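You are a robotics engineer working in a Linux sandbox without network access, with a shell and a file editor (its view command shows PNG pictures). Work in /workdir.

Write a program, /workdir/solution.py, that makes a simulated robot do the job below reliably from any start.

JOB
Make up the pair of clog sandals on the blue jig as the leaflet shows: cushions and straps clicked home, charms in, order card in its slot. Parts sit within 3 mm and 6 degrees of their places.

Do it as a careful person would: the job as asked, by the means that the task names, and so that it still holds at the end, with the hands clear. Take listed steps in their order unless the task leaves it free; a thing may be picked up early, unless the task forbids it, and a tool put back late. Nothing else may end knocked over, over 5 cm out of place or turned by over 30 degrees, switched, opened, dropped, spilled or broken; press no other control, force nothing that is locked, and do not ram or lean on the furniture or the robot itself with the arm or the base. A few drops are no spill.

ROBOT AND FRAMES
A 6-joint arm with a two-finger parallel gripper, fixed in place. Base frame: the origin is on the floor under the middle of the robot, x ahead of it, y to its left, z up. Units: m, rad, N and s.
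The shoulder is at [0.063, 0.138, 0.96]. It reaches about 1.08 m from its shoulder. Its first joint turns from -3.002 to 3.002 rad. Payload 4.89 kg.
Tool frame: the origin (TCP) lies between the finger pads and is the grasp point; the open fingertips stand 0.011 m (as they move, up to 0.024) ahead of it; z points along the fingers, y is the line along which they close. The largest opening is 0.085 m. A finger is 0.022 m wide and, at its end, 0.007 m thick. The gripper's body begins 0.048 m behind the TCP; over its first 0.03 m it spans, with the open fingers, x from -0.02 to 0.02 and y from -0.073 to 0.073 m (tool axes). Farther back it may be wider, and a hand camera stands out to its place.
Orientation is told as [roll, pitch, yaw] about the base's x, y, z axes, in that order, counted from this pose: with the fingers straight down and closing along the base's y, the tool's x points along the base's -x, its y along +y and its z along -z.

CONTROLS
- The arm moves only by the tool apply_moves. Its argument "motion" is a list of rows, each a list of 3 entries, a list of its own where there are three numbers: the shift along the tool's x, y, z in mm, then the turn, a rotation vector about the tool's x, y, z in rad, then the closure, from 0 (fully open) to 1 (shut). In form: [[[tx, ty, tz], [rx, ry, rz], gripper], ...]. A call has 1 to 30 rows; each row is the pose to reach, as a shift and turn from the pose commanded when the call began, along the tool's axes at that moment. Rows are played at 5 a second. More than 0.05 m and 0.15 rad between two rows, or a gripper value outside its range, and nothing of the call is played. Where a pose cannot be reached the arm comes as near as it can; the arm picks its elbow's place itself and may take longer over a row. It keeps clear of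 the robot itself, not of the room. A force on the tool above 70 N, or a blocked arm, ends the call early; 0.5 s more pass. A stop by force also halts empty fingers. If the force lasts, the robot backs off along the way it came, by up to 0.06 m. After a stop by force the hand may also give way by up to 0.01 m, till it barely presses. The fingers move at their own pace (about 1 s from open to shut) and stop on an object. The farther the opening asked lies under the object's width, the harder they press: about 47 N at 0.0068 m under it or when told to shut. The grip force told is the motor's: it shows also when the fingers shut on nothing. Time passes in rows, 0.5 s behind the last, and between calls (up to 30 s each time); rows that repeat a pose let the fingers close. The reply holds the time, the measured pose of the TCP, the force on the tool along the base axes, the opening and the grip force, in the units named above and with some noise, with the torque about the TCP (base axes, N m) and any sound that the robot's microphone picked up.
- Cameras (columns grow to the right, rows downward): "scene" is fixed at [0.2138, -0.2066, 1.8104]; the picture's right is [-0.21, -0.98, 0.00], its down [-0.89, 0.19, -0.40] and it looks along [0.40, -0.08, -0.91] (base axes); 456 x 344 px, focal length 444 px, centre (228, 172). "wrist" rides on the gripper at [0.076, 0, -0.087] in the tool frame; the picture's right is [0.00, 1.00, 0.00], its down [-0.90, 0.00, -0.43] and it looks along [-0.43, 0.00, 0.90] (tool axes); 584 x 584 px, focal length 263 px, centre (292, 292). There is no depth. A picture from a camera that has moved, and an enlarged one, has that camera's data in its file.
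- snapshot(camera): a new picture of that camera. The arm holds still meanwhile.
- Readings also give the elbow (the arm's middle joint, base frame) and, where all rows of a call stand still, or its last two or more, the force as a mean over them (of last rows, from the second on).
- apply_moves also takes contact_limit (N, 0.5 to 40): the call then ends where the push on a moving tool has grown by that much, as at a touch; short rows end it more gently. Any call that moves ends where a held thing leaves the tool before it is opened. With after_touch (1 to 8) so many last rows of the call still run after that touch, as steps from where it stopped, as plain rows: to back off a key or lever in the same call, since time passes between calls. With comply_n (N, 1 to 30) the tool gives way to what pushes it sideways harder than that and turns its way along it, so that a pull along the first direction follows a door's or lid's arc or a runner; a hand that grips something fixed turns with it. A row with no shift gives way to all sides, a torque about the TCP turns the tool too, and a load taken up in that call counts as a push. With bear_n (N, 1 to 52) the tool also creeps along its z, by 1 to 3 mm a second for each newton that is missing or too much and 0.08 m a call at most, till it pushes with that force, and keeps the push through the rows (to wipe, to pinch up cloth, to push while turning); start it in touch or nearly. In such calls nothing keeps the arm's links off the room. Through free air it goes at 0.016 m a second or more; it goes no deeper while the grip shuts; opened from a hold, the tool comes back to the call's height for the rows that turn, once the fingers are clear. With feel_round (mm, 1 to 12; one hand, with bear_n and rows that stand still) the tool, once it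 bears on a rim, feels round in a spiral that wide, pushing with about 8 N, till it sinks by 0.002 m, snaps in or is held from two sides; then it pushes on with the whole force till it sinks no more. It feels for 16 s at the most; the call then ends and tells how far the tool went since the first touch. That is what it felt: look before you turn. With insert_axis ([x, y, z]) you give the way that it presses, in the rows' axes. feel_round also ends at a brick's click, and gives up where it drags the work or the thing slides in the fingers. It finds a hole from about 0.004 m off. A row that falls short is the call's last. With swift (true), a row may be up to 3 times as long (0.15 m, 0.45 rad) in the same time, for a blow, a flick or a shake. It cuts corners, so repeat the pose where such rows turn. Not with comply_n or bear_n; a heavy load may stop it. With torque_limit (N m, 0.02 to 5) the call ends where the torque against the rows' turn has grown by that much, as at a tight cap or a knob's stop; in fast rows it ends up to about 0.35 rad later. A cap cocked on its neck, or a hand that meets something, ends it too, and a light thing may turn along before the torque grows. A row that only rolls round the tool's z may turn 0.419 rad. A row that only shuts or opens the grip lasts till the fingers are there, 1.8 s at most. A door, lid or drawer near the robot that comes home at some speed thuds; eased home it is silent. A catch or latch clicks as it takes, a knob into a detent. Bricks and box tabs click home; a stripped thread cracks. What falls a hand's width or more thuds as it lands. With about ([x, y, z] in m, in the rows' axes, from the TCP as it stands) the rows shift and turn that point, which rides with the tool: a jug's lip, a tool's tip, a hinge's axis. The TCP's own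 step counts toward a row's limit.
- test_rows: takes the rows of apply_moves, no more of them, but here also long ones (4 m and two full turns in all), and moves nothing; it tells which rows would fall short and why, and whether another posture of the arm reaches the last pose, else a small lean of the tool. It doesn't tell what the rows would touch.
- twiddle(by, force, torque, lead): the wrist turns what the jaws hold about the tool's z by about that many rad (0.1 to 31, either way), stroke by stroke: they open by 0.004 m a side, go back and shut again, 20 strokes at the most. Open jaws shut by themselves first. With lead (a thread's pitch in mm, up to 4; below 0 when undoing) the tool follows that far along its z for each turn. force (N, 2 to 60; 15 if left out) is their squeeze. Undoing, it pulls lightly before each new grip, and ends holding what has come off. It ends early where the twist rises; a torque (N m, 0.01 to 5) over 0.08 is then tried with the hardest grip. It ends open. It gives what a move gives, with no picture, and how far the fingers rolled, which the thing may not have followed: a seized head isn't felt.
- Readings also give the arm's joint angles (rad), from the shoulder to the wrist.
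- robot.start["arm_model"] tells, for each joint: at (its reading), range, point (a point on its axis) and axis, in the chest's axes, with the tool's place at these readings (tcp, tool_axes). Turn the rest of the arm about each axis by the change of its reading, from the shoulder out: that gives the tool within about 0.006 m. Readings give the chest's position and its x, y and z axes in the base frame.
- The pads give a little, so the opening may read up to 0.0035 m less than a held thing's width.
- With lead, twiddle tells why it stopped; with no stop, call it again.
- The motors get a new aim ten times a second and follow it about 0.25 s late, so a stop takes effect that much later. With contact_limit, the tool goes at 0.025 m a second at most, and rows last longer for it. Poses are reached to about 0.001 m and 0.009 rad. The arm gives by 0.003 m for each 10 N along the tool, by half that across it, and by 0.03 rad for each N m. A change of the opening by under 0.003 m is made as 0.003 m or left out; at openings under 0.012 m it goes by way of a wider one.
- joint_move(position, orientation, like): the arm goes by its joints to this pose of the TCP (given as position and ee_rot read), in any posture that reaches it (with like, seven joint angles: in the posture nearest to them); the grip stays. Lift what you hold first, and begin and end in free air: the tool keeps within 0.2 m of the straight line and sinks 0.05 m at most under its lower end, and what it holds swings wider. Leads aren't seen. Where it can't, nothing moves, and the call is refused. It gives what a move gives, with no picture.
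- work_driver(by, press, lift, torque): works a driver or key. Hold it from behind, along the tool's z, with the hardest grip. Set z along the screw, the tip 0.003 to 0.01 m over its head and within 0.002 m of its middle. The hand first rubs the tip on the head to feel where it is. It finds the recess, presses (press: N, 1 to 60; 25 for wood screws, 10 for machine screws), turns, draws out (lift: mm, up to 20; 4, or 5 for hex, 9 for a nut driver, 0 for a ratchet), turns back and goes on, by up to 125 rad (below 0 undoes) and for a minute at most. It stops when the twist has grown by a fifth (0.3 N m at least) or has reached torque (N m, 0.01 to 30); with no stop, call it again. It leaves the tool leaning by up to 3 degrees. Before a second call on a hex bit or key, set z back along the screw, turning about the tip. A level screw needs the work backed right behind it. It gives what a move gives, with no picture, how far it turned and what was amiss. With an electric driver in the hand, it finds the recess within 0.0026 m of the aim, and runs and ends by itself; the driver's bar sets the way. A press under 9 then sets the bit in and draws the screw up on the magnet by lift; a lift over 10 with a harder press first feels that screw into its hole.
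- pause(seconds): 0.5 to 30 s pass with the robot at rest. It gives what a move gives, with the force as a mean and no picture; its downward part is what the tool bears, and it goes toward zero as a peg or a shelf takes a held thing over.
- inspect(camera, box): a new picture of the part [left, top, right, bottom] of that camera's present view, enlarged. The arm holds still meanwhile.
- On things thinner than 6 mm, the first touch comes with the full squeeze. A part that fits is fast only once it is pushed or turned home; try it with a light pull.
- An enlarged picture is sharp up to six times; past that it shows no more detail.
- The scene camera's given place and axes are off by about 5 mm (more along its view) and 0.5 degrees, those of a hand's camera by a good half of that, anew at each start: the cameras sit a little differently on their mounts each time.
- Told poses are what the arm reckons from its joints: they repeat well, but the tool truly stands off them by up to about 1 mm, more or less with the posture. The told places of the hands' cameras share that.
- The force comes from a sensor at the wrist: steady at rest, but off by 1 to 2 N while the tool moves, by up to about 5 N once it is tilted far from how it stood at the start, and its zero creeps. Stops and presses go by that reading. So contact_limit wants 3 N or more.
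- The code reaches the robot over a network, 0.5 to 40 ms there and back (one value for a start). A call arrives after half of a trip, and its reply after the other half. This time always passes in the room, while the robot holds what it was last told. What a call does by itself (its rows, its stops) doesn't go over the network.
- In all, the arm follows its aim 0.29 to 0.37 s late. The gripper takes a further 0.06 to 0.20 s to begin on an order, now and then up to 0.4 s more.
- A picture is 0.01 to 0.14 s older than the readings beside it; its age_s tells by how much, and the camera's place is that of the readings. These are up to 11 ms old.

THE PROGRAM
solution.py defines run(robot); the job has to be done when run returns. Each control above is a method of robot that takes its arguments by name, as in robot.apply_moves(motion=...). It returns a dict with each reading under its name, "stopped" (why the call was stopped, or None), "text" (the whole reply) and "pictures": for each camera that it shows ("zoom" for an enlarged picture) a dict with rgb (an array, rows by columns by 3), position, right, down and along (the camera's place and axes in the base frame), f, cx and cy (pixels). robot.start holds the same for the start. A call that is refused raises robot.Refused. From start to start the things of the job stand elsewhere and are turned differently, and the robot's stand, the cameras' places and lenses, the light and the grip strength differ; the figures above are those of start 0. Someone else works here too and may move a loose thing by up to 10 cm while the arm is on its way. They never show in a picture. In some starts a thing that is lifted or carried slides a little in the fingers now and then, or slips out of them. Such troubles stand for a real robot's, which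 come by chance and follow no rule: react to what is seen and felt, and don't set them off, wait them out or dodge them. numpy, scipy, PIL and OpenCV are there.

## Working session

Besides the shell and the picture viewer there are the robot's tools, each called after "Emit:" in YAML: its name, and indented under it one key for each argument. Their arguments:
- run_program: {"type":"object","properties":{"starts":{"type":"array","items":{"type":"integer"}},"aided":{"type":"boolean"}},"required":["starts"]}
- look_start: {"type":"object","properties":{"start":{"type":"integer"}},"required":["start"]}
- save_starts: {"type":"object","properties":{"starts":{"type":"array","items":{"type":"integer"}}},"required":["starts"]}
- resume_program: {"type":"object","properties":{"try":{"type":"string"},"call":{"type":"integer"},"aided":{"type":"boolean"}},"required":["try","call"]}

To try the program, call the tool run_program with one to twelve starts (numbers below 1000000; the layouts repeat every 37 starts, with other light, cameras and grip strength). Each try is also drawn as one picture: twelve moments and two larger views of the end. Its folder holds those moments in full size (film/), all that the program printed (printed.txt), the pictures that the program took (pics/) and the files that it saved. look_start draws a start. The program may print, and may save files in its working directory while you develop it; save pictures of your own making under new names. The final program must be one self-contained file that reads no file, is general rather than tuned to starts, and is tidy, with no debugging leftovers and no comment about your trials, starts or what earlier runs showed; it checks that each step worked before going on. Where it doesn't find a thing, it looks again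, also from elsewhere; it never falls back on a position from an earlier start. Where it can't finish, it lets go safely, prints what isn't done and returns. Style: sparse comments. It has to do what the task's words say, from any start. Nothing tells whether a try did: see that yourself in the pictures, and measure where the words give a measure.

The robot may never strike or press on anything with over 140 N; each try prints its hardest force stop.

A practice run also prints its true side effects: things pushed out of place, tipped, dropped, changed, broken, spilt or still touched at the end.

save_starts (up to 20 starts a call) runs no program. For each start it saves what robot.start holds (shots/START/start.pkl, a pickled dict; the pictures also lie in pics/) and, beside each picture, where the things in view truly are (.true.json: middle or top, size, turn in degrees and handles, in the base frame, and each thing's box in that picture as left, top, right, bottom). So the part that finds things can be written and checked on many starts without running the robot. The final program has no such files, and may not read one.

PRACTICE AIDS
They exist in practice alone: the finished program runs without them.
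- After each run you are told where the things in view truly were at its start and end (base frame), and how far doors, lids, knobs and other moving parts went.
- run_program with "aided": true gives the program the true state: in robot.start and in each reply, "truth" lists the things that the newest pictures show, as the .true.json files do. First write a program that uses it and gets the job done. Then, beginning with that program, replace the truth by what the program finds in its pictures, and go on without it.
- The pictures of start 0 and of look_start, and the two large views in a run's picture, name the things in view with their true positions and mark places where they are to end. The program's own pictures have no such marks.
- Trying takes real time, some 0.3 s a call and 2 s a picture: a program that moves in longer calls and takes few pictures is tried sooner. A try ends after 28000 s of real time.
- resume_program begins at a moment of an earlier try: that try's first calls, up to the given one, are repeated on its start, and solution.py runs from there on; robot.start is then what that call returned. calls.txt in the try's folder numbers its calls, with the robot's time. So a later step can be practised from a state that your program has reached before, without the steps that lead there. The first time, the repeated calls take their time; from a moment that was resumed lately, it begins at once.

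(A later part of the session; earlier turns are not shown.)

```bash
cd /workdir && cat dev/scene.py
```

```text
from vision import *
from scipy.optimize import linprog

# For each paint, against the board: mean brightness, redness and yellowness (as logarithms), their spreads,
# and how redness follows brightness and yellowness follows both.
COLOURS = {
    BLACK: (-0.98, -0.07, -0.21, 0.185, 0.03, 0.032, -0.04, -0.06, 0.96),
    BROWN: (-0.51, 0.12, -0.06, 0.224, 0.044, 0.044, -0.19, -0.27, 1.27),
    TAN: (-0.31, 0.19, 0.27, 0.138, 0.022, 0.053, -0.02, -0.08, 1),
    CREAM: (0.29, -0.09, -0.16, 0.109, 0.024, 0.021, -0.01, -0.02, 0.27),
    RED: (-0.71, 0.67, -0.02, 0.345, 0.155, 0.077, -0.17, -0.29, -0.21),
    LEATHER: (-0.92, 0.29, 0.23, 0.379, 0.069, 0.088, -0.2, -0.23, 1.38),
    WHITE: (0.33, -0.14, -0.26, 0.164, 0.021, 0.024, -0.07, -0.1, 0.8),
    YELLOW: (0, 0, 0.52, 0.151, 0.027, 0.157, -0.1, -1.07, 4.38),
    GOLD: (-0.41, 0.07, 0.57, 0.384, 0.051, 0.151, -0.24, -0.82, 1.98),
    STEEL: (-0.7, -0.02, -0.09, 0.667, 0.053, 0.051, -0.06, -0.06, 1.98),
    KHAKI: (-0.18, -0.02, 0.09, 0.264, 0.046, 0.05, -0.24, -0.23, 0.25),
    SHADE: (-0.34, 0, -0.01, 0.302, 0.025, 0.031, -0.15, -0.27, 0.99),
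    BLUE: (-0.36, -0.22, -0.44, 0.138, 0.023, 0.024, 0.04, 0.06, 0.57),
    PINE: (0.01, -0.01, -0.01, 0.162, 0.018, 0.028, -0.07, -0.11, 0.89),
    OAK: (-0.14, 0.08, 0.04, 0.204, 0.026, 0.048, -0.16, -0.29, 1.45),
    GREY: (0.26, -0.16, -0.28, 0.124, 0.013, 0.019, -0.01, -0.02, 0.01),
    FLOOR: (-0.5, -0.01, -0.03, 0.174, 0.025, 0.034, -0.06, -0.11, 0.88)}
MAP_CORNER, MAP_SIZE = np.array([-420.0, -800.0]), (1000, 1560)
JIG, LEAFLET = jig_shape(False), leaflet_shape()


def tints(view):
    log = np.log(cv2.GaussianBlur(view.rgb.astype(np.float32), (0, 0), 1.0) + 8)
    return np.stack([log.mean(2), log[..., 0] - log[..., 1], log[..., 1] - log[..., 2]])


def likeness(tint, paint):
    light, red, yellow, s_light, s_red, s_yellow, red_by_light, yellow_by_light, yellow_by_red = COLOURS[paint]
    a = tint[0] - light
    b = tint[1] - red - red_by_light * a
    c = tint[2] - yellow - yellow_by_light * a - yellow_by_red * b
    t = 1 / (1 + ((a / s_light) ** 2 + (b / s_red) ** 2 + (c / s_yellow) ** 2) / 5)
    return (t * t) ** 2 / (s_light * s_red * s_yellow)


def stamp(heights, shape, T):
    """Raise a height map of 1 mm cells to the shape's upper side."""
    triangles = apply(T, shape.triangles) - np.r_[MAP_CORNER, 0]
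    normals = unit(shape.normals @ T[:3, :3].T)
    for t, n in zip(triangles[normals[:, 2] > 0.02], normals[normals[:, 2] > 0.02]):
        x0, y0 = np.maximum(np.floor(t.min(0)[:2]), 0).astype(int)
        x1, y1 = np.minimum(np.ceil(t.max(0)[:2]) + 1, heights.shape).astype(int)
        if x1 > x0 and y1 > y0:
            inside = np.zeros((x1 - x0, y1 - y0), np.uint8)
            cv2.fillConvexPoly(inside, np.int32((t[:, 1::-1] - [y0, x0]) * 16), 1, 8, 4)
            x, y = np.ogrid[x0:x1, y0:y1]
            z = np.clip(t[0, 2] - (n[0] * (x - t[0, 0]) + n[1] * (y - t[0, 1])) / n[2], t[:, 2].min(), t[:, 2].max())
            np.maximum(heights[x0:x1, y0:y1], z, out=heights[x0:x1, y0:y1], where=inside > 0, casting='unsafe')
    return heights


def height_at(heights, points):
    x, y = (np.clip(np.rint(points[..., i] - MAP_CORNER[i]), 0, heights.shape[i] - 1).astype(int) for i in (0, 1))
    return heights[x, y]


class Thing:
    def __init__(self, kind, T, score=0.0):
        self.kind, self.T, self.score = kind, T, score

    @property
    def middle(self):
        return apply(self.T, self.kind.middle)

    def points(self):
        return apply(self.T, self.kind.shape.vertices)


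class Scene:
    """What stands on the bench, in the jig's frame: fixed things, parts already fitted, and loose parts."""

    def __init__(self):
        self.fixed, self.fitted, self.loose, self.phantoms = [], [], [], []
        self.bare = np.full(MAP_SIZE, -200, np.float32)
        self.board, self.richness = None, 1.0
        for shape in bench_shapes() + [JIG_KIND.shape]:
            self.fix(shape, np.eye(4))

    def fix(self, shape, T):
        self.fixed.append((shape, T))
        stamp(self.bare, shape, T)
        self.set_fitted(self.fitted)

    def set_fitted(self, things):
        self.fitted, self.ground = things, self.bare.copy()
        for thing in things:
            stamp(self.ground, thing.kind.shape, thing.T)

    def backdrop(self, view):
        """The paint that each pixel would show with no loose part about."""
        paints = np.full(view.rgb.shape[:2], FLOOR, np.uint8)
        for shape, T in self.fixed + [(thing.kind.shape, thing.T) for thing in self.fitted]:
            draw(paints, shape, T, view)
        for shape, T in view.blockers:
            draw(paints, shape, T, view, paint=OTHER)
        return paints

    def learn_light(self, views):
        pairs = [(tints(view), self.backdrop(view)) for view in views]
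        self.board, table = (np.median(np.concatenate([tint[:, paints == paint] for tint, paints in pairs], 1), 1)
                             for paint in (PINE, GREY))
        self.richness = float(np.clip(np.linalg.norm((self.board - table)[1:]) / 0.32, 0.6, 1.5))

    def weigh(self, view):
        """Give the view, for each paint, the log odds that a pixel shows it rather than the backdrop."""
        paints = self.backdrop(view)
        tint = (tints(view) - self.board[:, None, None]) / np.float32([1, self.richness, self.richness])[:, None, None]
        known = np.isin(paints, (PINE, GREY, BLUE))
        if known.mean() > 0.2:
            usual = np.array([COLOURS.get(paint, [0])[0] for paint in range(OTHER + 1)])
            tint[0] -= 0.7 * np.percentile(tint[0][known] - usual[paints[known]], 60)
        like = {paint: likeness(tint, paint) for paint in COLOURS}
        anything = sum(like[paint] for paint in range(BLUE)) / BLUE
        backdrop, blur = np.zeros_like(anything), np.ones((5, 5), np.uint8)
        for paint in np.unique(paints):
            near = cv2.dilate(np.uint8(paints == paint), blur) > 0
            np.maximum(backdrop, like[paint] if paint != OTHER else anything * 4, out=backdrop, where=near)
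        rest = 0.85 * backdrop + 0.15 * anything + 0.5
        view.odds = [np.clip(np.log((like[paint] + 0.1) / rest), -3, 3) for paint in range(BLUE)]
        for odds in view.odds:
            odds[paints == OTHER] = np.minimum(odds[paints == OTHER], 0)
        view.searchable = (cv2.dilate(np.uint8(paints != FLOOR), np.ones((25, 25), np.uint8)) > 0) & (paints != OTHER)
        return view

    def gaps(self, kind, T):
        """The part's surface points and their heights over what is fixed under them."""
        points = apply(T, kind.dust)
        under = np.min([height_at(self.ground, points + d) for d in (EX, -EX, EY, -EY)], 0)
        return points, points[:, 2] - np.maximum(under, TABLE)

    def rest(self, kind, T):
        return pose(T[:3, 3] - EZ * self.gaps(kind, T)[1].min(), T[:3, :3])

    def lay(self, kind, T):
        """Where the part comes to rest from T under its own weight."""
        for _ in range(5):
            points, gaps = self.gaps(kind, T)
            centre = apply(T, kind.shape.centroid)
            arms = points - centre
            near = gaps < gaps.min() + 0.12 * kind.size
            rows = np.c_[np.ones(len(arms)), arms[:, 1], -arms[:, 0]][near]
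            dz, rx, ry = linprog([1, 0, 0], -rows, gaps[near], bounds=[(None, None), (-0.1, 0.1), (-0.1, 0.1)]).x
            T = pose(centre + dz * EZ, turn([rx, ry, 0])) @ pose(-centre) @ T
            if np.hypot(rx, ry) < 0.01:
                break
        return T

    def neighbours(self, kind, T):
        middle = apply(T, kind.middle)
        return [(thing.kind.shape, thing.T) for thing in self.loose + self.fitted if thing.T is not T
                and np.linalg.norm(thing.middle - middle) < (thing.kind.size + kind.size) / 2 + 15]

    def guesses(self, kind, view, pixel, reach, count=3):
        """The poses whose silhouettes match the picture best near that pixel."""
        spot = view.on_plane(pixel, 10)
        spot = view.on_plane(pixel, 10 + max(height_at(self.ground, spot), TABLE))
        zoom = min(1.0, np.clip(55 / kind.size, 0.55, 1.6) / view.scale(spot))
        half = np.abs(view.project(spot + 0.5 * kind.size * np.r_[np.eye(3), -np.eye(3)]) - pixel).max() * 1.15
        side, pad = int(2 * half * zoom) + 2, int(reach * zoom) + 1
        corner = pixel - side / 2 / zoom
        warp = np.float32([[zoom, 0, 0], [0, zoom, 0]])
        warp[:, 2] = (0.5 - corner) * zoom - 0.5 + pad

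        def cut(image, outside):
            return cv2.warpAffine(cv2.GaussianBlur(image, (0, 0), 0.6 / zoom), warp, (side + 2 * pad,) * 2, borderValue=outside)

        odds = [cut(view.odds[kind.paints[0]], -0.3), cut(np.max([view.odds[paint] for paint in kind.paints[1:] or kind.paints], 0), -0.3)]
        field = [0.5 * cv2.GaussianBlur(layer, (0, 0), 0.8) for layer in edge_field(cut(view.tone, 0))]
        found = []
        for R in kind.lies:
            T = pose(spot - R @ kind.middle, R)
            canvas = draw(np.full((side, side), OTHER, np.uint8), kind.shape, T, view, corner, zoom)
            masks = [np.float32(canvas == kind.paints[0]), np.float32(np.isin(canvas, kind.paints[1:]))]
            outline = outline_field(np.float32(canvas != OTHER))
            score = cv2.matchTemplate(np.dstack(odds + field), np.dstack(masks + [12 * e for e in outline]), cv2.TM_CCORR)
            _, best, _, at = cv2.minMaxLoc(score)
            found.append((best, R, pixel + (np.array(at) - pad) / zoom))
        poses = []
        for _, R, at in sorted(found, key=lambda f: -f[0]):
            if len(poses) < count and all(angle(R[:, 2], P[:3, 2]) > 25 or (not kind.small and angle(R[:, 1], P[:3, 1]) > 25) for P in poses):
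                middle = spot
                for _ in range(3):
                    T = self.rest(kind, pose(middle - R @ kind.middle, R))
                    middle = view.on_plane(at, apply(T, kind.middle)[2])
                poses.append(pose(middle - R @ kind.middle, R))
        return poses

    def judge(self, kind, T, views, others):
        """How well a pose explains the pictures, by its edges and its colours; 1 is about perfect."""
        edges, seen = agreement(kind.shape, T, views, 200, self.fixed[2:7] + others)
        colour = []
        for view in views:
            scale = view.scale(T[:3, 3])
            pixels = view.project(apply(T, kind.shape.vertices))
            low = np.maximum(pixels.min(0) - 8 * scale, 0).astype(int)
            high = np.minimum(pixels.max(0) + 8 * scale, view.rgb.shape[1::-1]).astype(int)
            window = np.s_[low[1]:high[1], low[0]:high[0]]
            canvas = np.full(np.maximum(high - low, 0)[::-1], FLOOR, np.uint8)
            if canvas.size == 0:
                continue
            for shape, To in others:
                draw(canvas, shape, To, view, low, paint=OTHER)
            draw(canvas, kind.shape, T, view, low)
            away = cv2.distanceTransform(np.uint8(canvas >= FLOOR), cv2.DIST_L2, 3)
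            ring = (canvas == FLOOR) & (away > max(1.5, 0.7 * scale)) & (away < 7 * scale)
            total = area = 0
            for paint in kind.paints:
                signs, weight = np.tanh(view.odds[paint][window] / 2), 4 if kind is DAISY and paint != WHITE else 1
                total, area = total + weight * signs[canvas == paint].sum(), area + weight * (canvas == paint).sum()
            total -= (np.max([view.odds[paint][window][ring] for paint in (kind.paints if kind.small else kind.telling)], 0) > 1.5).sum()
            colour.append(total / max(area, 1))
        return 0.7 * edges + 0.4 * np.mean(colour or [0]) - 0.5 * max(0, 0.3 - seen)

    def settle(self, kind, T, views, reaches=None):
        """A part near that pose, fitted to those of the pictures that show it; one at rest is preferred."""
        views = [view for view in views if view.contains(view.project(apply(T, kind.middle)), 8)]
        if not views:
            return Thing(kind, T, -1)
        others, reaches = self.neighbours(kind, T), reaches or kind.reaches

        def fit(T, reaches, height, tilt):
            spread = np.array([10, 10, height, tilt, tilt, 0.5])
            return refine(kind.shape, T, views, reaches, spread, 200, self.fixed[2:7] + others).T

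        free = fit(T, reaches, *((6, 0.3) if len(views) > 1 else (1, 0.1)))
        afloat = np.clip(abs(self.gaps(kind, free)[1].min()) - 3, 0, 15) * (kind is not CARD)
        found = [Thing(kind, free, self.judge(kind, free, views, others) - 0.04 - 0.02 * afloat)]
        if found[0].score < 0.25:
            return found[0]
        middle, tried = apply(free, kind.middle), []
        for R in kind.stances(free[:3, :3]) + [free[:3, :3]] * (not kind.small):
            T = self.lay(kind, pose(middle - R @ kind.middle, R))
            if all(angle(T[2, :3], P[2, :3]) > 2 for P in tried):
                tried.append(T)
                T = fit(self.lay(kind, fit(T, reaches[-3:-1], 0.05, 0.003)), reaches[-1:], 0.2, 0.005)
                found.append(Thing(kind, T, self.judge(kind, T, views, others)))
        return max(found, key=lambda thing: thing.score)

    def identify(self, kind, view, pixel, reach, views):
        poses = self.guesses(kind, view, pixel, reach, 4 if kind.small else 3)
        if kind is DAISY:
            poses += [T @ spin(EZ, 22.5) for T in poses]
        return max((self.settle(kind, T, views) for T in poses), key=lambda thing: thing.score)

    def seeds(self, kind, view):
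        """Patches of the kind's paints that no known part explains: middle pixel and size."""
        mask = np.uint8((np.max([view.odds[paint] for paint in kind.telling], 0) > 1.2) & view.searchable)
        known = np.zeros_like(mask)
        for thing in self.loose:
            draw(known, thing.kind.shape, thing.T, view, paint=1)
        scale = view.scale(view.on_plane(np.array(mask.shape) / 2, 0))
        grow = np.ones((2 * int(2.5 * scale) + 1,) * 2, np.uint8)
        mask = cv2.morphologyEx(mask, cv2.MORPH_OPEN, np.ones((max(2, int(1.5 * scale)),) * 2)) & (1 - cv2.dilate(known, grow))
        _, _, stats, _ = cv2.connectedComponentsWithStats(cv2.morphologyEx(mask, cv2.MORPH_CLOSE, grow))
        return [(s[:2] + s[2:4] / 2, s[2:4].max() / scale, s[4] / scale ** 2, scale) for s in stats[1:] if s[4] > kind.least * scale ** 2]

    def missing(self, kind):
        return kind.count - sum(thing.kind is kind for thing in self.loose + self.fitted)

    def admit(self, thing):
        """Take a find as a loose part, unless it is a known one or has proved false before."""
        def same(other):
            return other.kind.small == thing.kind.small and np.linalg.norm(other.middle - thing.middle) < (12 if thing.kind.small else 20)

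        refuted = sum(other.kind is thing.kind and same(other) for other in self.phantoms)
        known = self.loose + [other for other in self.fitted if other.kind is thing.kind]
        if any(map(same, known)) or refuted > (thing.score > SURE):
            return False
        self.loose.append(thing)
        return True

    def review(self, views):
        """Bring the loose parts up to date with these pictures."""
        for thing in list(self.loose):
            hiding = self.fixed[2:] + self.neighbours(thing.kind, thing.T)
            showing = [view for view in views if agreement(thing.kind.shape, thing.T, [view], 100, hiding)[1] > 0.45]
            if showing:
                found = self.settle(thing.kind, thing.T, showing)
                if found.score < (SURE + LIKELY) / 2:
                    self.loose.remove(thing)
                elif np.linalg.norm(found.middle - thing.middle) > 2:
                    thing.T = found.T
        self.search(views)

    def search(self, views, kinds=KINDS):
        """Add the loose parts that show in these pictures."""
        doubtful = []
        for kind in kinds:
            tried = []
            if kind is CARD and self.missing(CARD):
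                doubtful.append(self.settle(CARD, pose([147, -200, 3]), views))
                if doubtful[-1].score > SURE:
                    self.admit(doubtful.pop())
            while self.missing(kind) > 0:
                seeds = [(view, *seed) for view in views for seed in self.seeds(kind, view)]
                seeds = [s for s in seeds if not any(s[0] is v and np.linalg.norm(s[1] - p) < 3 for v, p in tried)]
                seeds.sort(key=lambda s: -min(s[3], 6 * kind.least) * (1.5 - np.abs(s[1] / len(s[0].rgb) * 2 - 1).max()))
                for view, pixel, extent, area, scale in seeds[:14 - len(tried)]:
                    tried.append((view, pixel))
                    best = self.identify(kind, view, pixel, (abs(kind.size - extent) / 2 + 4) * scale, views)
                    if best.score > SURE and self.admit(best):
                        break
                    doubtful.append(best)
                else:
                    break
        for thing in sorted(doubtful, key=lambda thing: -thing.score):
            if thing.score > LIKELY and self.missing(thing.kind) > 0:
                self.admit(thing)


SURE, LIKELY = 0.68, 0.42


def edge_field(tone):
    """Edge strength, levelled off, times the cosine and sine of twice the edge's direction."""
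    root = np.sqrt(np.maximum(tone, 0))
    dx, dy = (cv2.Sobel(root, cv2.CV_32F, *d, scale=1 / 8) for d in ((1, 0), (0, 1)))
    xx, yy, xy = ((a * b).sum(2) for a, b in ((dx, dx), (dy, dy), (dx, dy)))
    norm = xx + yy + 0.03 ** 2
    return [(xx - yy) / norm, 2 * xy / norm]


def outline_field(mask):
    dx, dy = (cv2.Sobel(mask, cv2.CV_32F, *d, scale=1 / 8) for d in ((1, 0), (0, 1)))
    norm = np.sqrt(dx * dx + dy * dy) + 1e-6
    return [(dx * dx - dy * dy) / norm, 2 * dx * dy / norm]


def find_leaflet(view):
    """The leaflet's stand, from the pattern of its twelve pictures."""
    face = pose(-3 * EZ) @ spin(EY, -60)
    cells = [(x, y, 0) for x in (40, 128, 215) for y in (-150, -50, 50, 150)]
    dark = np.concatenate([np.add(cells, d) for d in ((0, 0, 0), (-12, 0, 0), (0, -22, 0), (0, 22, 0))])
    light = np.concatenate([np.add(cells, d) for d in ((-24, -40, 0), (-24, 40, 0), (24, -42, 0), (24, 42, 0))])
    grey = cv2.GaussianBlur(view.rgb.mean(2).astype(np.float32), (0, 0), 1.5)
    x, y = np.meshgrid(np.arange(180, 290, 5), np.arange(-130, 131, 5))
    shifts = level(np.c_[x.ravel(), y.ravel()], 0)
    best = []
    for yaw in range(-16, 17, 2):
        a, b = (sample(grey, view.project(shifts[:, None] + apply(spin(EZ, yaw) @ face, p))) for p in (light, dark))
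        score = np.tanh((a - b) / 40).mean(1)
        best.append((score.max(), pose(shifts[score.argmax()]) @ spin(EZ, yaw)))
    score, T = max(best, key=lambda b: b[0])
    return refine(LEAFLET, T, [view], (6, 4), np.array([4, 4, 1e-3, 1e-4, 1e-4, 0.02])).T if score > 0.4 else None
```

```bash
cd /workdir && cat dev/vision.py dev/models.py dev/dbg.py dev/shots.py dev/rep.sh; tail -40 runs/018_start15/log.txt | cut -c1-220
```

```text
from parts import *


def slide(shape, T, view, reach):
    """The picture shift, up to reach pixels, that lays the shape's edges best on the picture's."""
    k, part, _ = edge_points(shape, T, view, 200, creases=False)
    if len(k) < 10:
        return np.zeros(2)
    _, pixels, normal = edge_frame(shape, T, view, k, part)
    pitch = max(1.0, reach / 16)
    tone = cv2.GaussianBlur(np.sqrt(view.tone), (0, 0), pitch * 0.7)
    grid = np.arange(-reach, reach + 0.1, pitch)
    shifts = np.stack(np.meshgrid(grid, grid), -1).reshape(-1, 1, 2)
    a, b = (sample(tone, pixels + shifts + s * pitch * normal) for s in (-1, 1))
    contrast = np.linalg.norm(a - b, axis=2) / ((a + b).mean(2) + 0.1)
    return shifts[(contrast / (contrast + 0.15)).mean(1).argmax(), 0]


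def slips(shape, T, view, pivot, count=3):
    """The likeliest poses of a part that has slid between the pads, from T; all in the tool's frame."""
    k, part, _ = edge_points(shape, T, view, 200, creases=False)
    if len(k) < 10:
        return []
    points, _, normal = edge_frame(shape, T, view, k, part)
    pitch = max(1.0, 0.5 * view.scale(pivot))
    tone = cv2.GaussianBlur(np.sqrt(view.tone), (0, 0), pitch * 0.7)
    shifts = np.array([(x, 0, z) for x in range(-10, 11) for z in range(-5, 16)], float)
    reach = np.linalg.norm((points - pivot)[:, ::2], axis=1).max()
    found = []
    for tilt in np.arange(-0.45, 0.45, max(1.2 / reach, 0.02)):
        R = turn(EY * tilt)
        pixels = view.project((points - pivot) @ R.T + pivot + shifts[:, None])
        a, b = (sample(tone, pixels + s * pitch * normal) for s in (-1, 1))
        contrast = np.linalg.norm(a - b, axis=2) / ((a + b).mean(2) + 0.1)
        scores = (contrast / (contrast + 0.15)).mean(1)
        found.append((scores.max(), tilt, pose(pivot + shifts[scores.argmax()], R) @ pose(-pivot) @ T))
    best = []
    for _, tilt, P in sorted(found, key=lambda f: -f[0]):
        if len(best) < count and all(abs(tilt - other) * reach > 3 for other, _ in best):
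            best.append((tilt, P))
    return [P for _, P in best]


def match_edges(shape, T, view, reach, shift=0.0, count=260, others=()):
    """Points on the shape's edges with the picture edges found for them: points, targets, normals, weights."""
    k, part, kind = edge_points(shape, T, view, count, others=others)
    if len(k) == 0:
        return np.zeros((0, 3)), np.zeros((0, 2)), np.zeros((0, 2)), np.zeros(0)
    points, pixels, normal = edge_frame(shape, T, view, k, part)
    along, contrast = find_edges(view, pixels + shift, normal, reach, np.where(kind == 0, shape.paint[k], -1))
    weight = contrast ** 2 / (contrast ** 2 + 0.06 ** 2) * np.array([1, 0.4, 1])[kind]
    return points, pixels + shift + along[:, None] * normal, normal, weight


FREE = np.array([30, 30, 30, 1, 1, 1.0])
FLAT = np.array([30, 30, 30, 1e-4, 1e-4, 1.0])


class Fit:
    def __init__(self, T, score, seen):
        self.T, self.score, self.seen = T, score, seen


def refine(shape, T, views, reaches, spread=FREE, count=260, others=()):
    """Fit the shape's pose to the pictures. Reaches are in millimetres; spread is the doubt about the given pose."""
    first = T
    for reach in reaches:
        matches = []
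        for view in views:
            scale = view.scale(T[:3, 3])
            points, *rest = match_edges(shape, T, view, max(2.0, reach * scale), count=count, others=others)
            matches.append((view, scale, apply(inv(T), points), *rest))
        for _ in range(3):
            H, g = np.diag(1 / spread ** 2), offset(T, first) / spread ** 2
            for view, scale, points, targets, normal, weight in matches:
                points = apply(T, points)
                q = apply(inv(view.T), points)
                slope = np.c_[normal, -(normal * q[:, :2]).sum(1) / q[:, 2]] * (view.f / q[:, 2:]) @ view.T[:3, :3].T
                J = np.c_[slope, np.cross(points - T[:3, 3], slope)] / scale
                error = ((targets - view.project(points)) * normal).sum(1) / scale
                width = max(reach / 2.5, 0.8 / scale)
                w = weight / (1 + (error / width) ** 2) ** 1.5 / (8 * width ** 2)
                H, g = H + J.T @ (J * w[:, None]), g + J.T @ (w * error)
            T = nudge(T, np.linalg.solve(H, g))
    return Fit(T, *agreement(shape, T, views, count, others))


def agreement(shape, T, views, count=260, others=()):
    """The share of the shape's visible outline that lies on an edge of the pictures, and how much of it shows."""
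    hits = []
    for view in views:
        k, part, _ = edge_points(shape, T, view, count, False, others)
        if len(k):
            _, pixels, normal = edge_frame(shape, T, view, k, part)
            near = max(1.2, 0.4 * view.scale(T[:3, 3]))
            along, contrast = find_edges(view, pixels, normal, 2 * near)
            hits.append(contrast ** 2 / (contrast ** 2 + 0.05 ** 2) / (1 + (along / near) ** 4))
    hits = np.concatenate(hits + [np.zeros(0)])
    return (hits.mean() if len(hits) > 15 else 0.0), len(hits) / (count * len(views))
from geom import *

BLACK, BROWN, TAN, CREAM, RED, LEATHER, WHITE, YELLOW, GOLD, STEEL, KHAKI, SHADE, BLUE, PINE, OAK, GREY, FLOOR, OTHER = range(18)

HEEL_SIDE = np.array([(-29.2, 7.2), (-27.3, 11.6), (-24.2, 15.7), (-20.2, 19.1), (-15.1, 22.1), (-9.1, 24.8),
                      (-2, 26.4), (4, 27.0), (29.3, 27.7)])
CUSHION_SIDE = np.array([(25.2, 3.5), (24.2, 8.8), (22.2, 13.3), (19.2, 16.8), (14.2, 19.6), (7, 20.9)])
# Along the right sole: x, the two sides' y, top and bottom.
SOLE_SECTIONS = np.array([
    (-30.3, -2.3, 2.3, 40, 24), (-28, -10.4, 10.4, 40, 24), (-24, -15.6, 15.6, 40, 24), (-18, -20, 20, 40, 24),
    (-10, -23.8, 23.8, 40, 24), (0, -26, 26, 40, 24), (15, -27.3, 27, 40, 24), (30, -29.1, 27.3, 39.6, 24),
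    (45, -30.3, 25.9, 38.1, 23), (60, -31.7, 23.6, 33.1, 17.2), (75, -33.4, 23.4, 26.8, 9.4),
    (90, -35.2, 26.3, 22.4, 3.2), (105, -36.3, 30.6, 22, 0), (120, -37.5, 36.2, 22, 0), (135, -37.9, 39.8, 22, 0),
    (150, -36.3, 40, 22, 0), (165, -32.7, 39.2, 22, 0), (178, -27.2, 36.8, 22, 0), (189, -20.3, 33.1, 22, 0),
    (197, -13, 27.8, 22, 1), (203, -4.3, 22.8, 22, 2), (206.6, 3.6, 15.6, 22, 2)])
TOE_SLOTS, INSTEP_SLOTS = (160.8, 3.5, 10.5), (112.7, -3.3, 8.5)
TOE_ARCH = [(22, 39.4), (28.8, 39.1), (35.4, 36.9), (39.7, 32.3), (41, 26.7), (40.2, 21.4), (37.7, 16.6),
            (34.2, 12.2), (29.2, 8.8)]
INSTEP_ARCH = [(22, 49.4), (28.6, 49.1), (35.1, 46.5), (39.6, 40.7), (41, 33.5), (40.3, 26.6), (38.3, 20.3),
               (35.1, 14.6), (29.8, 9.4)]
TABLE, JIG_TOP, POCKET_X, POCKET_Y, CARD_X = -9.0, 15.0, -98.5, 56.3, 135.0


def mirrored(side):
    return np.r_[side * [1, -1], side[::-1]]


def tip_shape():
    shape = Shape().loft([level(mirrored(HEEL_SIDE), z) for z in (0, 8)], BLACK)
    for x in (-12, 12):
        shape.lathe([(3, 8), (3, 43.3), (1.8, 45)], x, n=14, paint=STEEL)
    return shape.done()


def heel_shape():
    shape = Shape().loft([level(mirrored(HEEL_SIDE), z) for z in (0, 16)], BROWN)
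    for x in (-12, 12):
        shape.mark(level(circle(3.52, x), 16)).mark(level(circle(3.52, x), 0), -EZ)
    return shape.done()


def sole_shape(side):
    shape = Shape().loft([[(x, -side * a, low), (x, -side * b, low), (x, -side * b, top), (x, -side * a, top)]
                          for x, a, b, top, low in SOLE_SECTIONS], TAN)
    for x in (-12, 12):
        shape.mark(level(circle(3.4, x), 40))
    for x, y, half in (TOE_SLOTS, INSTEP_SLOTS):
        for y in (-side * y - 28, -side * y + 28):
            shape.mark(level(rectangle(x - half, x + half, y - 2.2, y + 2.2), 22))
    return shape.done()


def cushion_shape(stretch=(1, 1)):
    outline = mirrored(np.r_[CUSHION_SIDE, CUSHION_SIDE[::-1] * [-1, 1]]) * stretch
    shape = Shape().loft([level(outline, z) for z in (0, 7.3)], SHADE)
    return shape.loft([level(outline * k, z) for k, z in ((0.995, 7.3), (0.96, 8.4), (0.9, 9))], CREAM).done()


def strap_shape(arch, half, tab, holes, paint):
    arch = np.array(arch)
    path = np.r_[arch[::-1] * [-1, 1], arch]
    steps = unit(np.diff(path, axis=0))
    inward = unit(np.r_[steps[:1], steps] + np.r_[steps, steps[-1:]])[:, ::-1] * [1, -1]
    shape = Shape().loft([[(-half, *o), (half, *o), (half, *i), (-half, *i)]
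                          for o, i in zip(path, path + 3.05 * inward)], paint)
    for y in (-28, 28):
        shape.box(-tab, tab, y - 1.6, y + 1.6, 0, 10.6, BLACK)
    for y in holes:
        shape.mark(level(circle(2.97, 0, y), arch[0, 1])).mark(level(circle(2.97, 0, y), arch[0, 1] - 3), -EZ)
    return shape.done()


def stem(shape):
    return shape.lathe([(1.6, 0), (2.6, 1.5), (2.6, 8)], n=14, paint=GOLD).done()


def daisy_shape():
    petals = circle(1, n=48) * np.tile([10.8, 10.58, 10.1, 9.38, 10.1, 10.58], 8)[:, None]
    shape = Shape().loft([level(petals * k, z) for k, z in ((1, 8.4), (1, 15.27), (0.869, 16.73))], WHITE)
    return stem(shape.lathe([(4.44, 16.73), (4.02, 18.62), (2.22, 19.53)], n=16, paint=YELLOW))


def stud_shape():
    return stem(Shape().lathe([(9.02, 8), (9.02, 16.1), (6.97, 19.55), (3, 21.1)], n=28, paint=GOLD))


def card_shape():
    return Shape().box(-0.8, 0.8, -25, 25, 0, 45, KHAKI).done()


def jig_shape(pockets):
    shape = Shape().loft([level(rectangle(i - 149.7, 149.7 - i, i - 119.7, 119.7 - i), z)
                          for i, z in ((0.4, 0), (0, 0.4), (0, 14.3), (0.4, 14.7))], BLUE)
    shape.box(CARD_X - 10.8, CARD_X + 10.8, -31.9, 31.9, 14.7, 28.7, BLUE)
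    shape.mark(level(rectangle(CARD_X - 1.4, CARD_X + 1.4, -25.7, 25.7), 28.7))
    shape.mark(level([(25.5, 66.4), (54.7, 66.4), (54.7, 59.9), (30.6, 59.9), (30.6, 44.2), (25.5, 44.2)], 14.7))
    shape.mark(level([(36, -50.3), (25.5, -50.3), (25.5, -44), (54.7, -44), (54.7, -58)], 14.7), closed=False)
    x0, x1 = POCKET_X - 30.1, POCKET_X + 30.1
    for y in (-POCKET_Y, POCKET_Y) if pockets else ():
        for bar in ((x0 - 3.8, x1 + 3.8, y - 32.8, y - 29), (x0 - 3.8, x1 + 3.8, y + 29, y + 32.8),
                    (x0 - 3.8, x0, y - 29, y + 29), (x1, x1 + 3.8, y - 29, y + 29)):
            shape.box(*bar, 14.7, 18.8, BLUE)
    return shape.done()


def bench_shapes():
    """The table, the board and what stands fixed on them, in the jig's frame; last comes the neighbours' place."""
    boxes = [(-209.5, 590, -1100, 475, -30, TABLE, GREY), (-179.5, 179.5, -439.7, 439.7, TABLE, 0, PINE),
             (135, 159, -230, -170, 0, 13.8, OAK)]
    for side in (-1, 1):
        boxes.append((8.4, 161.8, side * 410 - 13.7, side * 410 + 13.7, 0, 13.8, OAK))
        boxes.append((-125, -111, side * 200 - 20, side * 200 + 20, 0, 24, OAK))
    boxes += [(x - 15, x + 15, y - 15, y + 15, TABLE, 16, OTHER) for x in (121, 184, 247) for y in (-528, -592, -656)]
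    return [Shape().box(*box).done() for box in boxes]


def leaflet_shape():
    shape = Shape().loft([[(0, y, TABLE), (0, y, -3), (150, y, 258), (240, y, TABLE)] for y in (-210.5, 210.5)], OTHER)
    face = spin(EY, -60)
    for y in (-201, -100.5, 0, 100.5, 201):
        shape.mark(apply(face, [(7, y, 0), (270, y, 0)]) - 3 * EZ, face[:3, 2], closed=False)
    for x in (7, 95, 183, 270):
        shape.mark(apply(face, [(x, -201, 0), (x, 201, 0)]) - 3 * EZ, face[:3, 2], closed=False)
    return shape.done()
import pickle, time, sys, re
LOG = open('log.txt', 'w')
STATE = {'n': 0, 'calls': 0, 't0': time.process_time()}


def fmt(x):
    if isinstance(x, np.ndarray):
        if x.shape == (4, 4):
            return fmt(x[:3, 3]) + 'r' + fmt(np.degrees(rotvec(x)))
        return '[' + ' '.join('%.1f' % v for v in x.ravel()) + ']'
    return '%.2f' % x if isinstance(x, (float, np.floating)) else str(x)


def log(*a):
    print('c%d' % STATE['calls'], *map(fmt, a), file=LOG, flush=True)


def keep(name, views, things):
    STATE['n'] += 1
    data = [dict(jpg=cv2.imencode('.jpg', v.rgb, [1, 96])[1], f=v.f, cx=v.centre[0] + .5, cy=v.centre[1] + .5, T=v.T, tool=v.tool, width=v.width) for v in views]
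    SHOTS.append((STATE['n'], name, data, [(t.kind.name, t.T, t.score) for t in things]))
    log('   shot', STATE['n'], name, *['%s %.2f' % (t.kind.name, t.score) for t in things[:2]])


SHOTS = []


class Spy:
    def __init__(self, robot):
        self.robot = robot

    def __getattr__(self, name):
        f = getattr(self.robot, name)
        if name in ('start', 'Refused'):
            return f

        def call(**k):
            STATE['calls'] += 1
            r = f(**k)
            print('c%d' % STATE['calls'], name, {a: b for a, b in k.items() if a != 'motion'}, len(k.get('motion', [])), re.sub(r'(joint angles|elbow|chest position|chest axes|joints allow)[^|]*\|? ?', '', r['text'].replace('\n', ' | '))[:700], file=TEXT, flush=True)
            return r
        return call


TEXT = open('text.txt', 'w')
plain_run = run


def audit(robot):
    job = STATE['job']
    hand = job.hand
    if 'truth' not in robot.start:
        return
    jig = Thing(JIG_KIND, np.eye(4))
    job.refit(jig, [hand.look(jig.points(), 5)], doubt=1.5)
    seen = {}
    for box in ([0, 0, 292, 584], [292, 0, 584, 584]):
        r = robot.inspect(camera='wrist', box=box)
        for t in r['truth'] if isinstance(r['truth'], list) else r['truth']['things']:
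            seen[t['name'], tuple(t['centre'])] = t
    for step in job.steps:
        b = step.base
        T = step.seat
        while b.base:
            T, b = b.seat @ T, b.base
        want = apply(jig.T @ T, step.kind.middle)
        key = step.kind.name.split()[-1] if not step.kind.small else step.kind.name
        key = {'heel': 'clog heel', 'strap': step.kind.name}.get(key, key)
        c = [(np.linalg.norm(apply(hand.base, np.array(t['centre']) * 1000) - want), i, t) for i, t in enumerate(seen.values()) if key in t['name']]
        if c:
            d, _, t = min(c)
            log('AUDIT', step.name, apply(hand.base, np.array(t['centre']) * 1000) - want, 'yaw', t['yaw'] + np.degrees(rotvec(hand.base)[2]), 'tilt', t['tilt'])
        else:
            log('AUDIT', step.name, 'unseen')


def run(robot):
    try:
        plain_run(Spy(robot))
        audit(robot)
    finally:
        job = STATE.get('job')
        log('cpu', time.process_time() - STATE['t0'])
        extra = job and dict(base=job.hand.base, mount=job.hand.mount, shoulder=job.hand.arm.shoulder, board=job.scene.board, richness=job.scene.richness, leaflet=job.scene.fixed[-1][1])
        pickle.dump((extra, SHOTS), open('shots.pkl', 'wb'))
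import sys, pickle; sys.path.insert(0,'/workdir/dev')
from job import *
K={k.name:k for k in KINDS+[JIG_KIND]}
def load(run):
    extra,shots=pickle.load(open(f'/workdir/runs/{run}/shots.pkl','rb'))
    out={}
    for n,name,data,things in shots:
        out[n]=(name,data,[(K[a],T,s) for a,T,s in things])
    return extra,out
def view_of(d):
    v=View(dict(rgb=cv2.imdecode(d['jpg'],1),f=d['f'],cx=d['cx'],cy=d['cy']),d['T'])
    v.tool,v.width=d['tool'],d['width']; v.blockers=[(pads_shape(v.width),v.tool),(linkage_shape(v.width),v.tool)]
    return v
def over(v,things,size=330,label='',crop=None):
    im=(255*(v.rgb/255.)**.8).astype(np.uint8)
    M=np.float32([[size/len(im),0,0],[0,size/len(im),0]])
    if crop is not None:
        c,r=crop; p=v.project(c); z=size/(2*r*v.scale(c)); M=np.float32([[z,0,size/2-z*p[0]],[0,z,size/2-z*p[1]]])
    im=cv2.warpAffine(im,M,(size,size),flags=cv2.INTER_CUBIC)
    for k,T,*_ in things:
        sh=getattr(k,'shape',k)
        kk,part,kind=edge_points(sh,T,v,200)
        if len(kk):
            for q in edge_frame(sh,T,v,kk,part)[1]: cv2.circle(im,tuple(np.int32((M@np.r_[q,1])*16)),9,(0,255,0),-1,cv2.LINE_AA,4)
    cv2.putText(im,label,(2,12),0,.42,(0,0,255))
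    return im
def grid(ims,nc,name='/workdir/tmp/a.png'):
    ims=list(ims)
    while len(ims)%nc: ims.append(ims[0]*0)
    cv2.imwrite(name,np.vstack([np.hstack(ims[i:i+nc]) for i in range(0,len(ims),nc)])[...,::-1])
def scene_of(extra):
    sc=Scene(); sc.board,sc.richness=extra['board'],extra['richness']; sc.fix(LEAFLET,extra['leaflet']); return sc
if __name__=='__main__':
    # shots.py run:n,n run:n ... [-s size] [-c cols]
    a=sys.argv[1:]; size=int(a[a.index('-s')+1]) if '-s' in a else 330; nc=int(a[a.index('-c')+1]) if '-c' in a else 4
    ims=[]
    for spec in a:
        if ':' not in spec: continue
        run,ns=spec.split(':'); e,S=load(run)
        for n in map(int,ns.split(',')):
            name,data,things=S[n]
            for d in data: ims.append(over(view_of(d),things,size,'%s %d %s %s'%(run[4:],n,name,' '.join('%.2f'%t[2] for t in things[:1]))))
    grid(ims,min(nc,len(ims)))
#!/bin/bash
# usage: rep.sh 017  -> short report per start
for d in /workdir/runs/$1_start*; do
  echo "## $(basename $d) calls $(tail -1 $d/log.txt | cut -d' ' -f1) $(cat $d/printed.txt | tr '\n' ' ' | cut -c1-${2:-160})"
  awk '/ == /{name=$3" "$4" "$5} /TROUBLE|UNDONE|felt/{print "   "name" | "$0} /sits\?/{print "   "name" | "$0}' $d/log.txt | cut -c1-130
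done
c551 examined instep strap 0.81 [-94.2 -299.4 12.8]r[0.1 -89.9 0.2] tilt 89.95 moved [-0.3 -0.1 0.6]
c551 plan staged cost 0.69 w 82.00 gap 6.00 short 0.00 slants 0.07 0.00 place [-94.3 -299.0 12.0]r[-0.0 -90.0 0.0]
c553    shot 111 hover instep strap 0.89
c553 hover 0.89 [-0.1 0.1 -0.2] [-0.0 -0.3 0.0]
c555 gripped 81.60 of 82.00 force 40.20 [-1.1 0.1 0.6] None [0.1 -0.3 -0.3]
c558 in hand 0.83 0.83 [-0.3 0.0 0.2] [-0.1 -0.3 0.0]
c558    shot 112 in hand instep strap 0.83
c559 set down [0.1 -0.4 0.2]
c561 == left instep strap 20
c565    shot 113 examine instep strap 0.81
c565 examined instep strap 0.81 [-94.4 -299.8 12.8]r[-0.2 -90.0 -0.2] tilt 89.95 moved [-0.2 -0.2 0.6]
c565 plan staged cost 0.69 w 82.00 gap 6.00 short 0.00 slants 0.05 0.00 place [-94.3 -299.0 12.0]r[-0.0 -90.0 0.0]
c567    shot 114 hover instep strap 0.89
c567 hover 0.89 [-0.1 0.0 -0.1] [-0.0 -0.3 -0.0]
c569 gripped 81.60 of 82.00 force 40.40 [-0.8 -0.8 0.3] None [-0.1 0.2 0.2]
c572 in hand 0.83 0.83 [-0.2 0.0 0.2] [0.0 -0.2 0.1]
c572    shot 115 in hand instep strap 0.83
c573 set down [0.3 -0.1 0.1]
c578 refit jig 0.84 0.67 [0.5 -0.1] -0.00 -> [0.5 -0.1] -0.00
c578    shot 116 refit jig 0.84
c578 AUDIT left heel tip [-0.1 0.4 -0.7] yaw 0.04 tilt 0
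c578 AUDIT right heel tip [-0.0 -0.1 -0.7] yaw 0.04 tilt 0
c578 AUDIT left heel [-0.1 0.4 -0.2] yaw 0.04 tilt 0
c578 AUDIT right heel [-0.0 -0.1 -0.2] yaw 0.04 tilt 0
c578 AUDIT left sole [0.9 1.5 -0.2] yaw 0.04 tilt 0
c578 AUDIT right sole [-0.5 0.3 -0.2] yaw 1.04 tilt 0
c578 AUDIT left cushion [-0.1 0.4 0.3] yaw 180.04 tilt 0
c578 AUDIT right cushion [0.7 0.6 0.3] yaw 0.04 tilt 0
c578 AUDIT left toe strap [0.3 1.2 0.1] yaw 0.04 tilt 0
c578 AUDIT right toe strap [-0.3 1.5 0.1] yaw 1.04 tilt 0
c578 AUDIT left instep strap [-134.4 -358.6 -38.9] yaw 202.04 tilt 90
c578 AUDIT right instep strap [-134.4 -239.4 -38.9] yaw 202.04 tilt 90
c578 AUDIT left daisy 1 [-193.6 215.3 -57.3] yaw 164.04 tilt 0
c578 AUDIT left daisy 2 [-193.6 242.3 -57.3] yaw 164.04 tilt 0
c578 AUDIT right daisy 1 [-193.6 320.9 -57.3] yaw 164.04 tilt 0
c578 AUDIT right daisy 2 [-193.6 347.9 -57.3] yaw 164.04 tilt 0
c578 AUDIT left stud [-105.2 317.5 -68.1] yaw 98.04 tilt 0
c578 AUDIT right stud [-105.2 436.7 -68.1] yaw 98.04 tilt 0
c578 AUDIT order card [10.6 -199.8 -14.7] yaw -89.96 tilt 5
c578 cpu 83.26
```

```bash
cd /workdir && grep -n -A60 "== left instep strap 1$" runs/018_start15/log.txt | grep -v "shot" | cut -c1-200 | head -70; echo; grep -A40 "== right toe strap 1$" runs/018_start10/log.txt | grep -v shot | cut -c1-200; echo;  grep -A40 "== left instep strap 1$" runs/018_start44/log.txt | grep -v shot | cut -c1-200
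```

```text
190:c293 == left instep strap 1
192-c297 examined instep strap 0.79 [129.0 182.1 12.9]r[-115.0 -22.5 -115.3] tilt 89.85 moved [-0.5 0.1 0.9]
193-c297 plan staged cost 0.68 w 82.00 gap 6.00 short 0.00 slants 0.16 0.00 place [-94.3 -299.0 12.0]r[0.0 -90.0 0.0]
195-c299 hover 0.92 [0.2 0.1 -0.1] [-0.1 0.2 -0.0]
196-c301 gripped 81.60 of 82.00 force 40.00 [-0.2 -0.5 2.0] None [0.8 -0.4 0.7]
197-c305 in hand 0.92 0.92 [-0.4 0.1 0.5] [0.0 -0.0 0.4]
199-c306 set down [0.7 0.5 0.5]
200-c308 == left instep strap 2
202-c313 examined instep strap 0.78 [-93.1 -298.3 12.9]r[-0.1 -89.9 0.3] tilt 89.87 moved [0.5 0.1 0.4]
203-c313 plan staged cost 0.69 w 82.00 gap 6.00 short 0.00 slants 0.28 0.00 place [-94.3 -299.0 12.0]r[0.0 -90.0 -0.0]
205-c315 hover 0.88 [-0.1 -0.2 -0.2] [0.0 -0.3 -0.0]
206-c317 gripped 81.60 of 82.00 force 40.50 [-0.2 -0.3 0.7] None [-0.1 0.1 0.6]
207-c320 in hand 0.83 0.83 [-0.2 0.2 0.2] [-0.2 -0.3 -0.1]
209-c321 set down [0.1 0.2 0.4]
210-c323 == left instep strap 3
212-c327 examined instep strap 0.78 [-94.2 -298.9 12.9]r[-0.1 -90.0 -0.2] tilt 90.00 moved [-0.1 0.1 0.5]
213-c327 plan staged cost 0.67 w 82.00 gap 6.00 short 0.00 slants 0.02 0.00 place [-94.3 -299.0 12.0]r[-0.0 -90.0 0.0]
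215-c329 hover 0.90 [-0.2 -0.3 -0.2] [-0.0 -0.3 0.0]
216-c331 gripped 81.60 of 82.00 force 40.20 [-0.7 -0.2 0.7] None [0.3 0.0 0.4]
217-c334 in hand 0.82 0.82 [-0.3 -0.0 0.4] [0.0 -0.2 -0.1]
219-c335 set down [0.3 -0.0 0.1]
220-c337 == left instep strap 4
222-c341 examined instep strap 0.79 [-94.4 -299.1 12.9]r[-0.2 -90.0 -0.1] tilt 90.00 moved [-0.4 0.0 0.9]
223-c341 plan staged cost 0.68 w 82.00 gap 6.00 short 0.00 slants 0.04 0.00 place [-94.3 -299.0 12.0]r[0.0 -90.0 -0.0]
225-c343 hover 0.89 [-0.0 -0.2 -0.2] [-0.0 -0.3 -0.0]
226-c345 gripped 81.60 of 82.00 force 39.50 [-1.0 0.2 3.0] None [-0.4 -0.4 0.7]
227-c348 in hand 0.82 0.82 [-0.3 0.2 0.4] [-0.1 -0.3 -0.0]
229-c349 set down [0.2 -0.6 0.2]
230-c351 == left instep strap 5
232-c355 examined instep strap 0.81 [-94.6 -299.7 12.5]r[-0.1 -89.8 -0.2] tilt 89.76 moved [-0.5 -0.1 0.4]
233-c355 plan staged cost 0.69 w 82.00 gap 6.00 short 0.00 slants 0.24 0.00 place [-94.3 -299.0 12.0]r[0.0 -90.0 0.0]
235-c357 hover 0.90 [-0.2 0.1 -0.2] [-0.0 -0.3 -0.0]
236-c359 gripped 81.60 of 82.00 force 40.20 [-0.9 0.1 2.7] None [0.0 -0.2 0.9]
237-c362 in hand 0.82 0.82 [-0.5 0.0 0.1] [0.1 -0.3 -0.1]
239-c363 set down [-0.6 -0.4 0.2]
240-c365 == left instep strap 6
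242-c369 examined instep strap 0.78 [-95.2 -299.5 12.6]r[-0.1 -89.7 -0.2] tilt 89.70 moved [-0.3 -0.0 0.6]
243-c369 plan staged cost 0.69 w 82.00 gap 6.00 short 0.00 slants 0.31 0.00 place [-94.3 -299.0 12.0]r[0.0 -90.0 0.0]
245-c371 hover 0.89 [0.2 -0.0 -0.1] [-0.0 -0.3 0.0]
246-c373 gripped 81.60 of 82.00 force 40.30 [-0.9 -0.2 2.7] None [-0.2 0.1 0.9]
247-c376 in hand 0.83 0.83 [0.1 0.0 0.3] [0.0 -0.4 0.0]
249-c377 set down [-0.3 0.2 0.2]
250-c379 == left instep strap 7

c316 == right toe strap 1
c320 examined toe strap 0.72 [-102.7 -297.7 15.1]r[0.2 -90.0 0.2] tilt 89.96 moved [-0.4 0.3 -0.1]
c320 plan staged cost 0.70 w 82.00 gap 6.00 short 0.00 slants 0.05 0.00 place [-102.3 -298.0 15.0]r[-0.0 -90.0 -0.0]
c322 hover 0.92 [0.3 -0.1 0.1] [-0.0 -0.0 -0.0]
c324 gripped 81.70 of 82.00 force 47.70 [-0.1 0.5 2.1] None [0.3 -0.7 0.7]
c327 in hand 0.87 0.87 [-0.2 -0.0 -0.2] [0.1 -0.3 0.1]
c328 set down [0.7 -0.0 0.1]
c330 == right toe strap 2
c334 examined toe strap 0.70 [-102.0 -297.9 15.7]r[0.2 -89.9 0.3] tilt 89.91 moved [-0.3 -0.0 0.6]
c334 plan staged cost 0.70 w 82.00 gap 6.00 short 0.00 slants 0.12 0.00 place [-102.3 -298.0 15.0]r[-0.0 -90.0 0.0]
c336 hover 0.92 [0.0 -0.2 -0.1] [0.0 -0.2 -0.1]
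c338 gripped 81.70 of 82.00 force 47.40 [0.0 -0.1 0.5] None [0.1 0.1 0.4]
c341 in hand 0.84 0.84 [-0.2 0.0 0.3] [0.0 -0.3 0.0]
c342 set down [-0.2 0.3 0.3]
c344 == right toe strap 3
c348 examined toe strap 0.70 [-103.1 -297.8 15.9]r[0.1 -89.9 0.3] tilt 89.94 moved [-0.6 -0.3 0.5]
c348 plan staged cost 0.70 w 82.00 gap 6.00 short 0.00 slants 0.18 0.00 place [-102.3 -298.0 15.0]r[0.0 -90.0 -0.0]
c350 hover 0.91 [0.2 -0.1 -0.1] [0.1 -0.2 -0.0]
c352 gripped 81.70 of 82.00 force 48.10 [-0.1 0.6 0.6] None [0.0 -0.4 0.4]
c355 in hand 0.85 0.85 [-0.2 0.1 0.2] [0.0 -0.2 0.1]
c356 set down [-0.3 -0.5 0.3]
c358 == right toe strap 4
c362 examined toe strap 0.64 [-102.6 -298.5 15.7]r[-0.2 -89.9 -0.1] tilt 89.89 moved [-0.0 0.1 0.4]
c362 plan staged cost 0.70 w 82.00 gap 6.00 short 0.00 slants 0.16 0.00 place [-102.3 -298.0 15.0]r[-0.0 -90.0 0.0]
c364 hover 0.91 [-0.1 -0.0 -0.1] [0.0 -0.2 0.0]
c366 gripped 81.70 of 82.00 force 47.40 [0.6 0.6 0.6] None [0.3 -0.4 0.6]
c369 in hand 0.85 0.85 [-0.4 -0.1 0.1] [0.0 -0.3 0.0]
c370 set down [1.0 -0.1 0.4]
c372 == right toe strap 5

c312 == left instep strap 1
c316 examined instep strap 0.83 [99.4 433.0 9.5]r[-74.6 -75.1 -64.9] tilt 97.71 moved [-0.4 -0.3 0.4]
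c316 plan staged cost 0.71 w 82.00 gap 6.00 short 0.00 slants 0.28 7.50 place [-94.3 -299.0 12.0]r[0.0 -90.0 -0.0]
c318 hover 0.88 [-0.1 -0.2 0.1] [0.0 -0.0 0.1]
c320 gripped 81.60 of 82.00 force 42.70 [-0.6 -0.7 2.2] None [-0.2 0.1 0.8]
c323 in hand 0.84 0.84 [-0.2 0.0 -0.2] [-0.1 -0.4 -0.0]
c324 set down [-0.0 -0.0 0.5]
c326 == left instep strap 2
c330 examined instep strap 0.84 [-94.4 -299.1 12.7]r[-0.4 -89.9 -0.2] tilt 89.92 moved [-0.1 0.1 0.3]
c330 plan staged cost 0.69 w 82.00 gap 6.00 short 0.00 slants 0.14 0.00 place [-94.3 -299.0 12.0]r[-0.0 -90.0 0.0]
c332 hover 0.93 [0.1 -0.1 -0.1] [-0.0 -0.2 0.1]
c334 gripped 81.60 of 82.00 force 43.10 [-0.4 -0.3 2.3] None [0.3 -0.4 0.3]
c337 in hand 0.85 0.85 [-0.4 -0.0 -0.0] [-0.1 -0.2 0.0]
c338 set down [0.7 -0.6 0.9]
c340 == left instep strap 3
c344 examined instep strap 0.86 [-94.3 -299.6 12.2]r[0.1 -89.7 0.1] tilt 89.71 moved [-0.7 -0.0 -0.5]
c344 plan staged cost 0.69 w 82.00 gap 6.00 short 0.00 slants 0.29 0.00 place [-94.3 -299.0 12.0]r[0.0 -90.0 -0.0]
c346 hover 0.92 [0.1 0.2 0.1] [-0.0 -0.1 0.1]
c348 gripped 81.60 of 82.00 force 43.00 [0.2 -0.1 2.6] None [0.7 -0.0 0.5]
c351 in hand 0.84 0.84 [-0.3 -0.0 -0.3] [0.0 -0.4 -0.1]
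c352 set down [0.2 0.5 0.5]
c354 == left instep strap 4
c358 examined instep strap 0.85 [-94.2 -298.8 12.2]r[0.1 -89.7 0.1] tilt 89.73 moved [-0.1 -0.4 -0.2]
c358 plan staged cost 0.69 w 82.00 gap 6.00 short 0.00 slants 0.27 0.00 place [-94.3 -299.0 12.0]r[-0.0 -90.0 0.0]
c360 hover 0.92 [0.2 0.2 0.1] [-0.1 -0.2 0.1]
c362 gripped 81.60 of 82.00 force 42.80 [0.3 -0.2 2.5] None [0.2 -0.1 1.0]
c365 in hand 0.84 0.84 [-0.4 -0.1 -0.5] [-0.0 -0.4 -0.1]
c366 set down [0.4 0.4 0.7]
c368 == left instep strap 5
```

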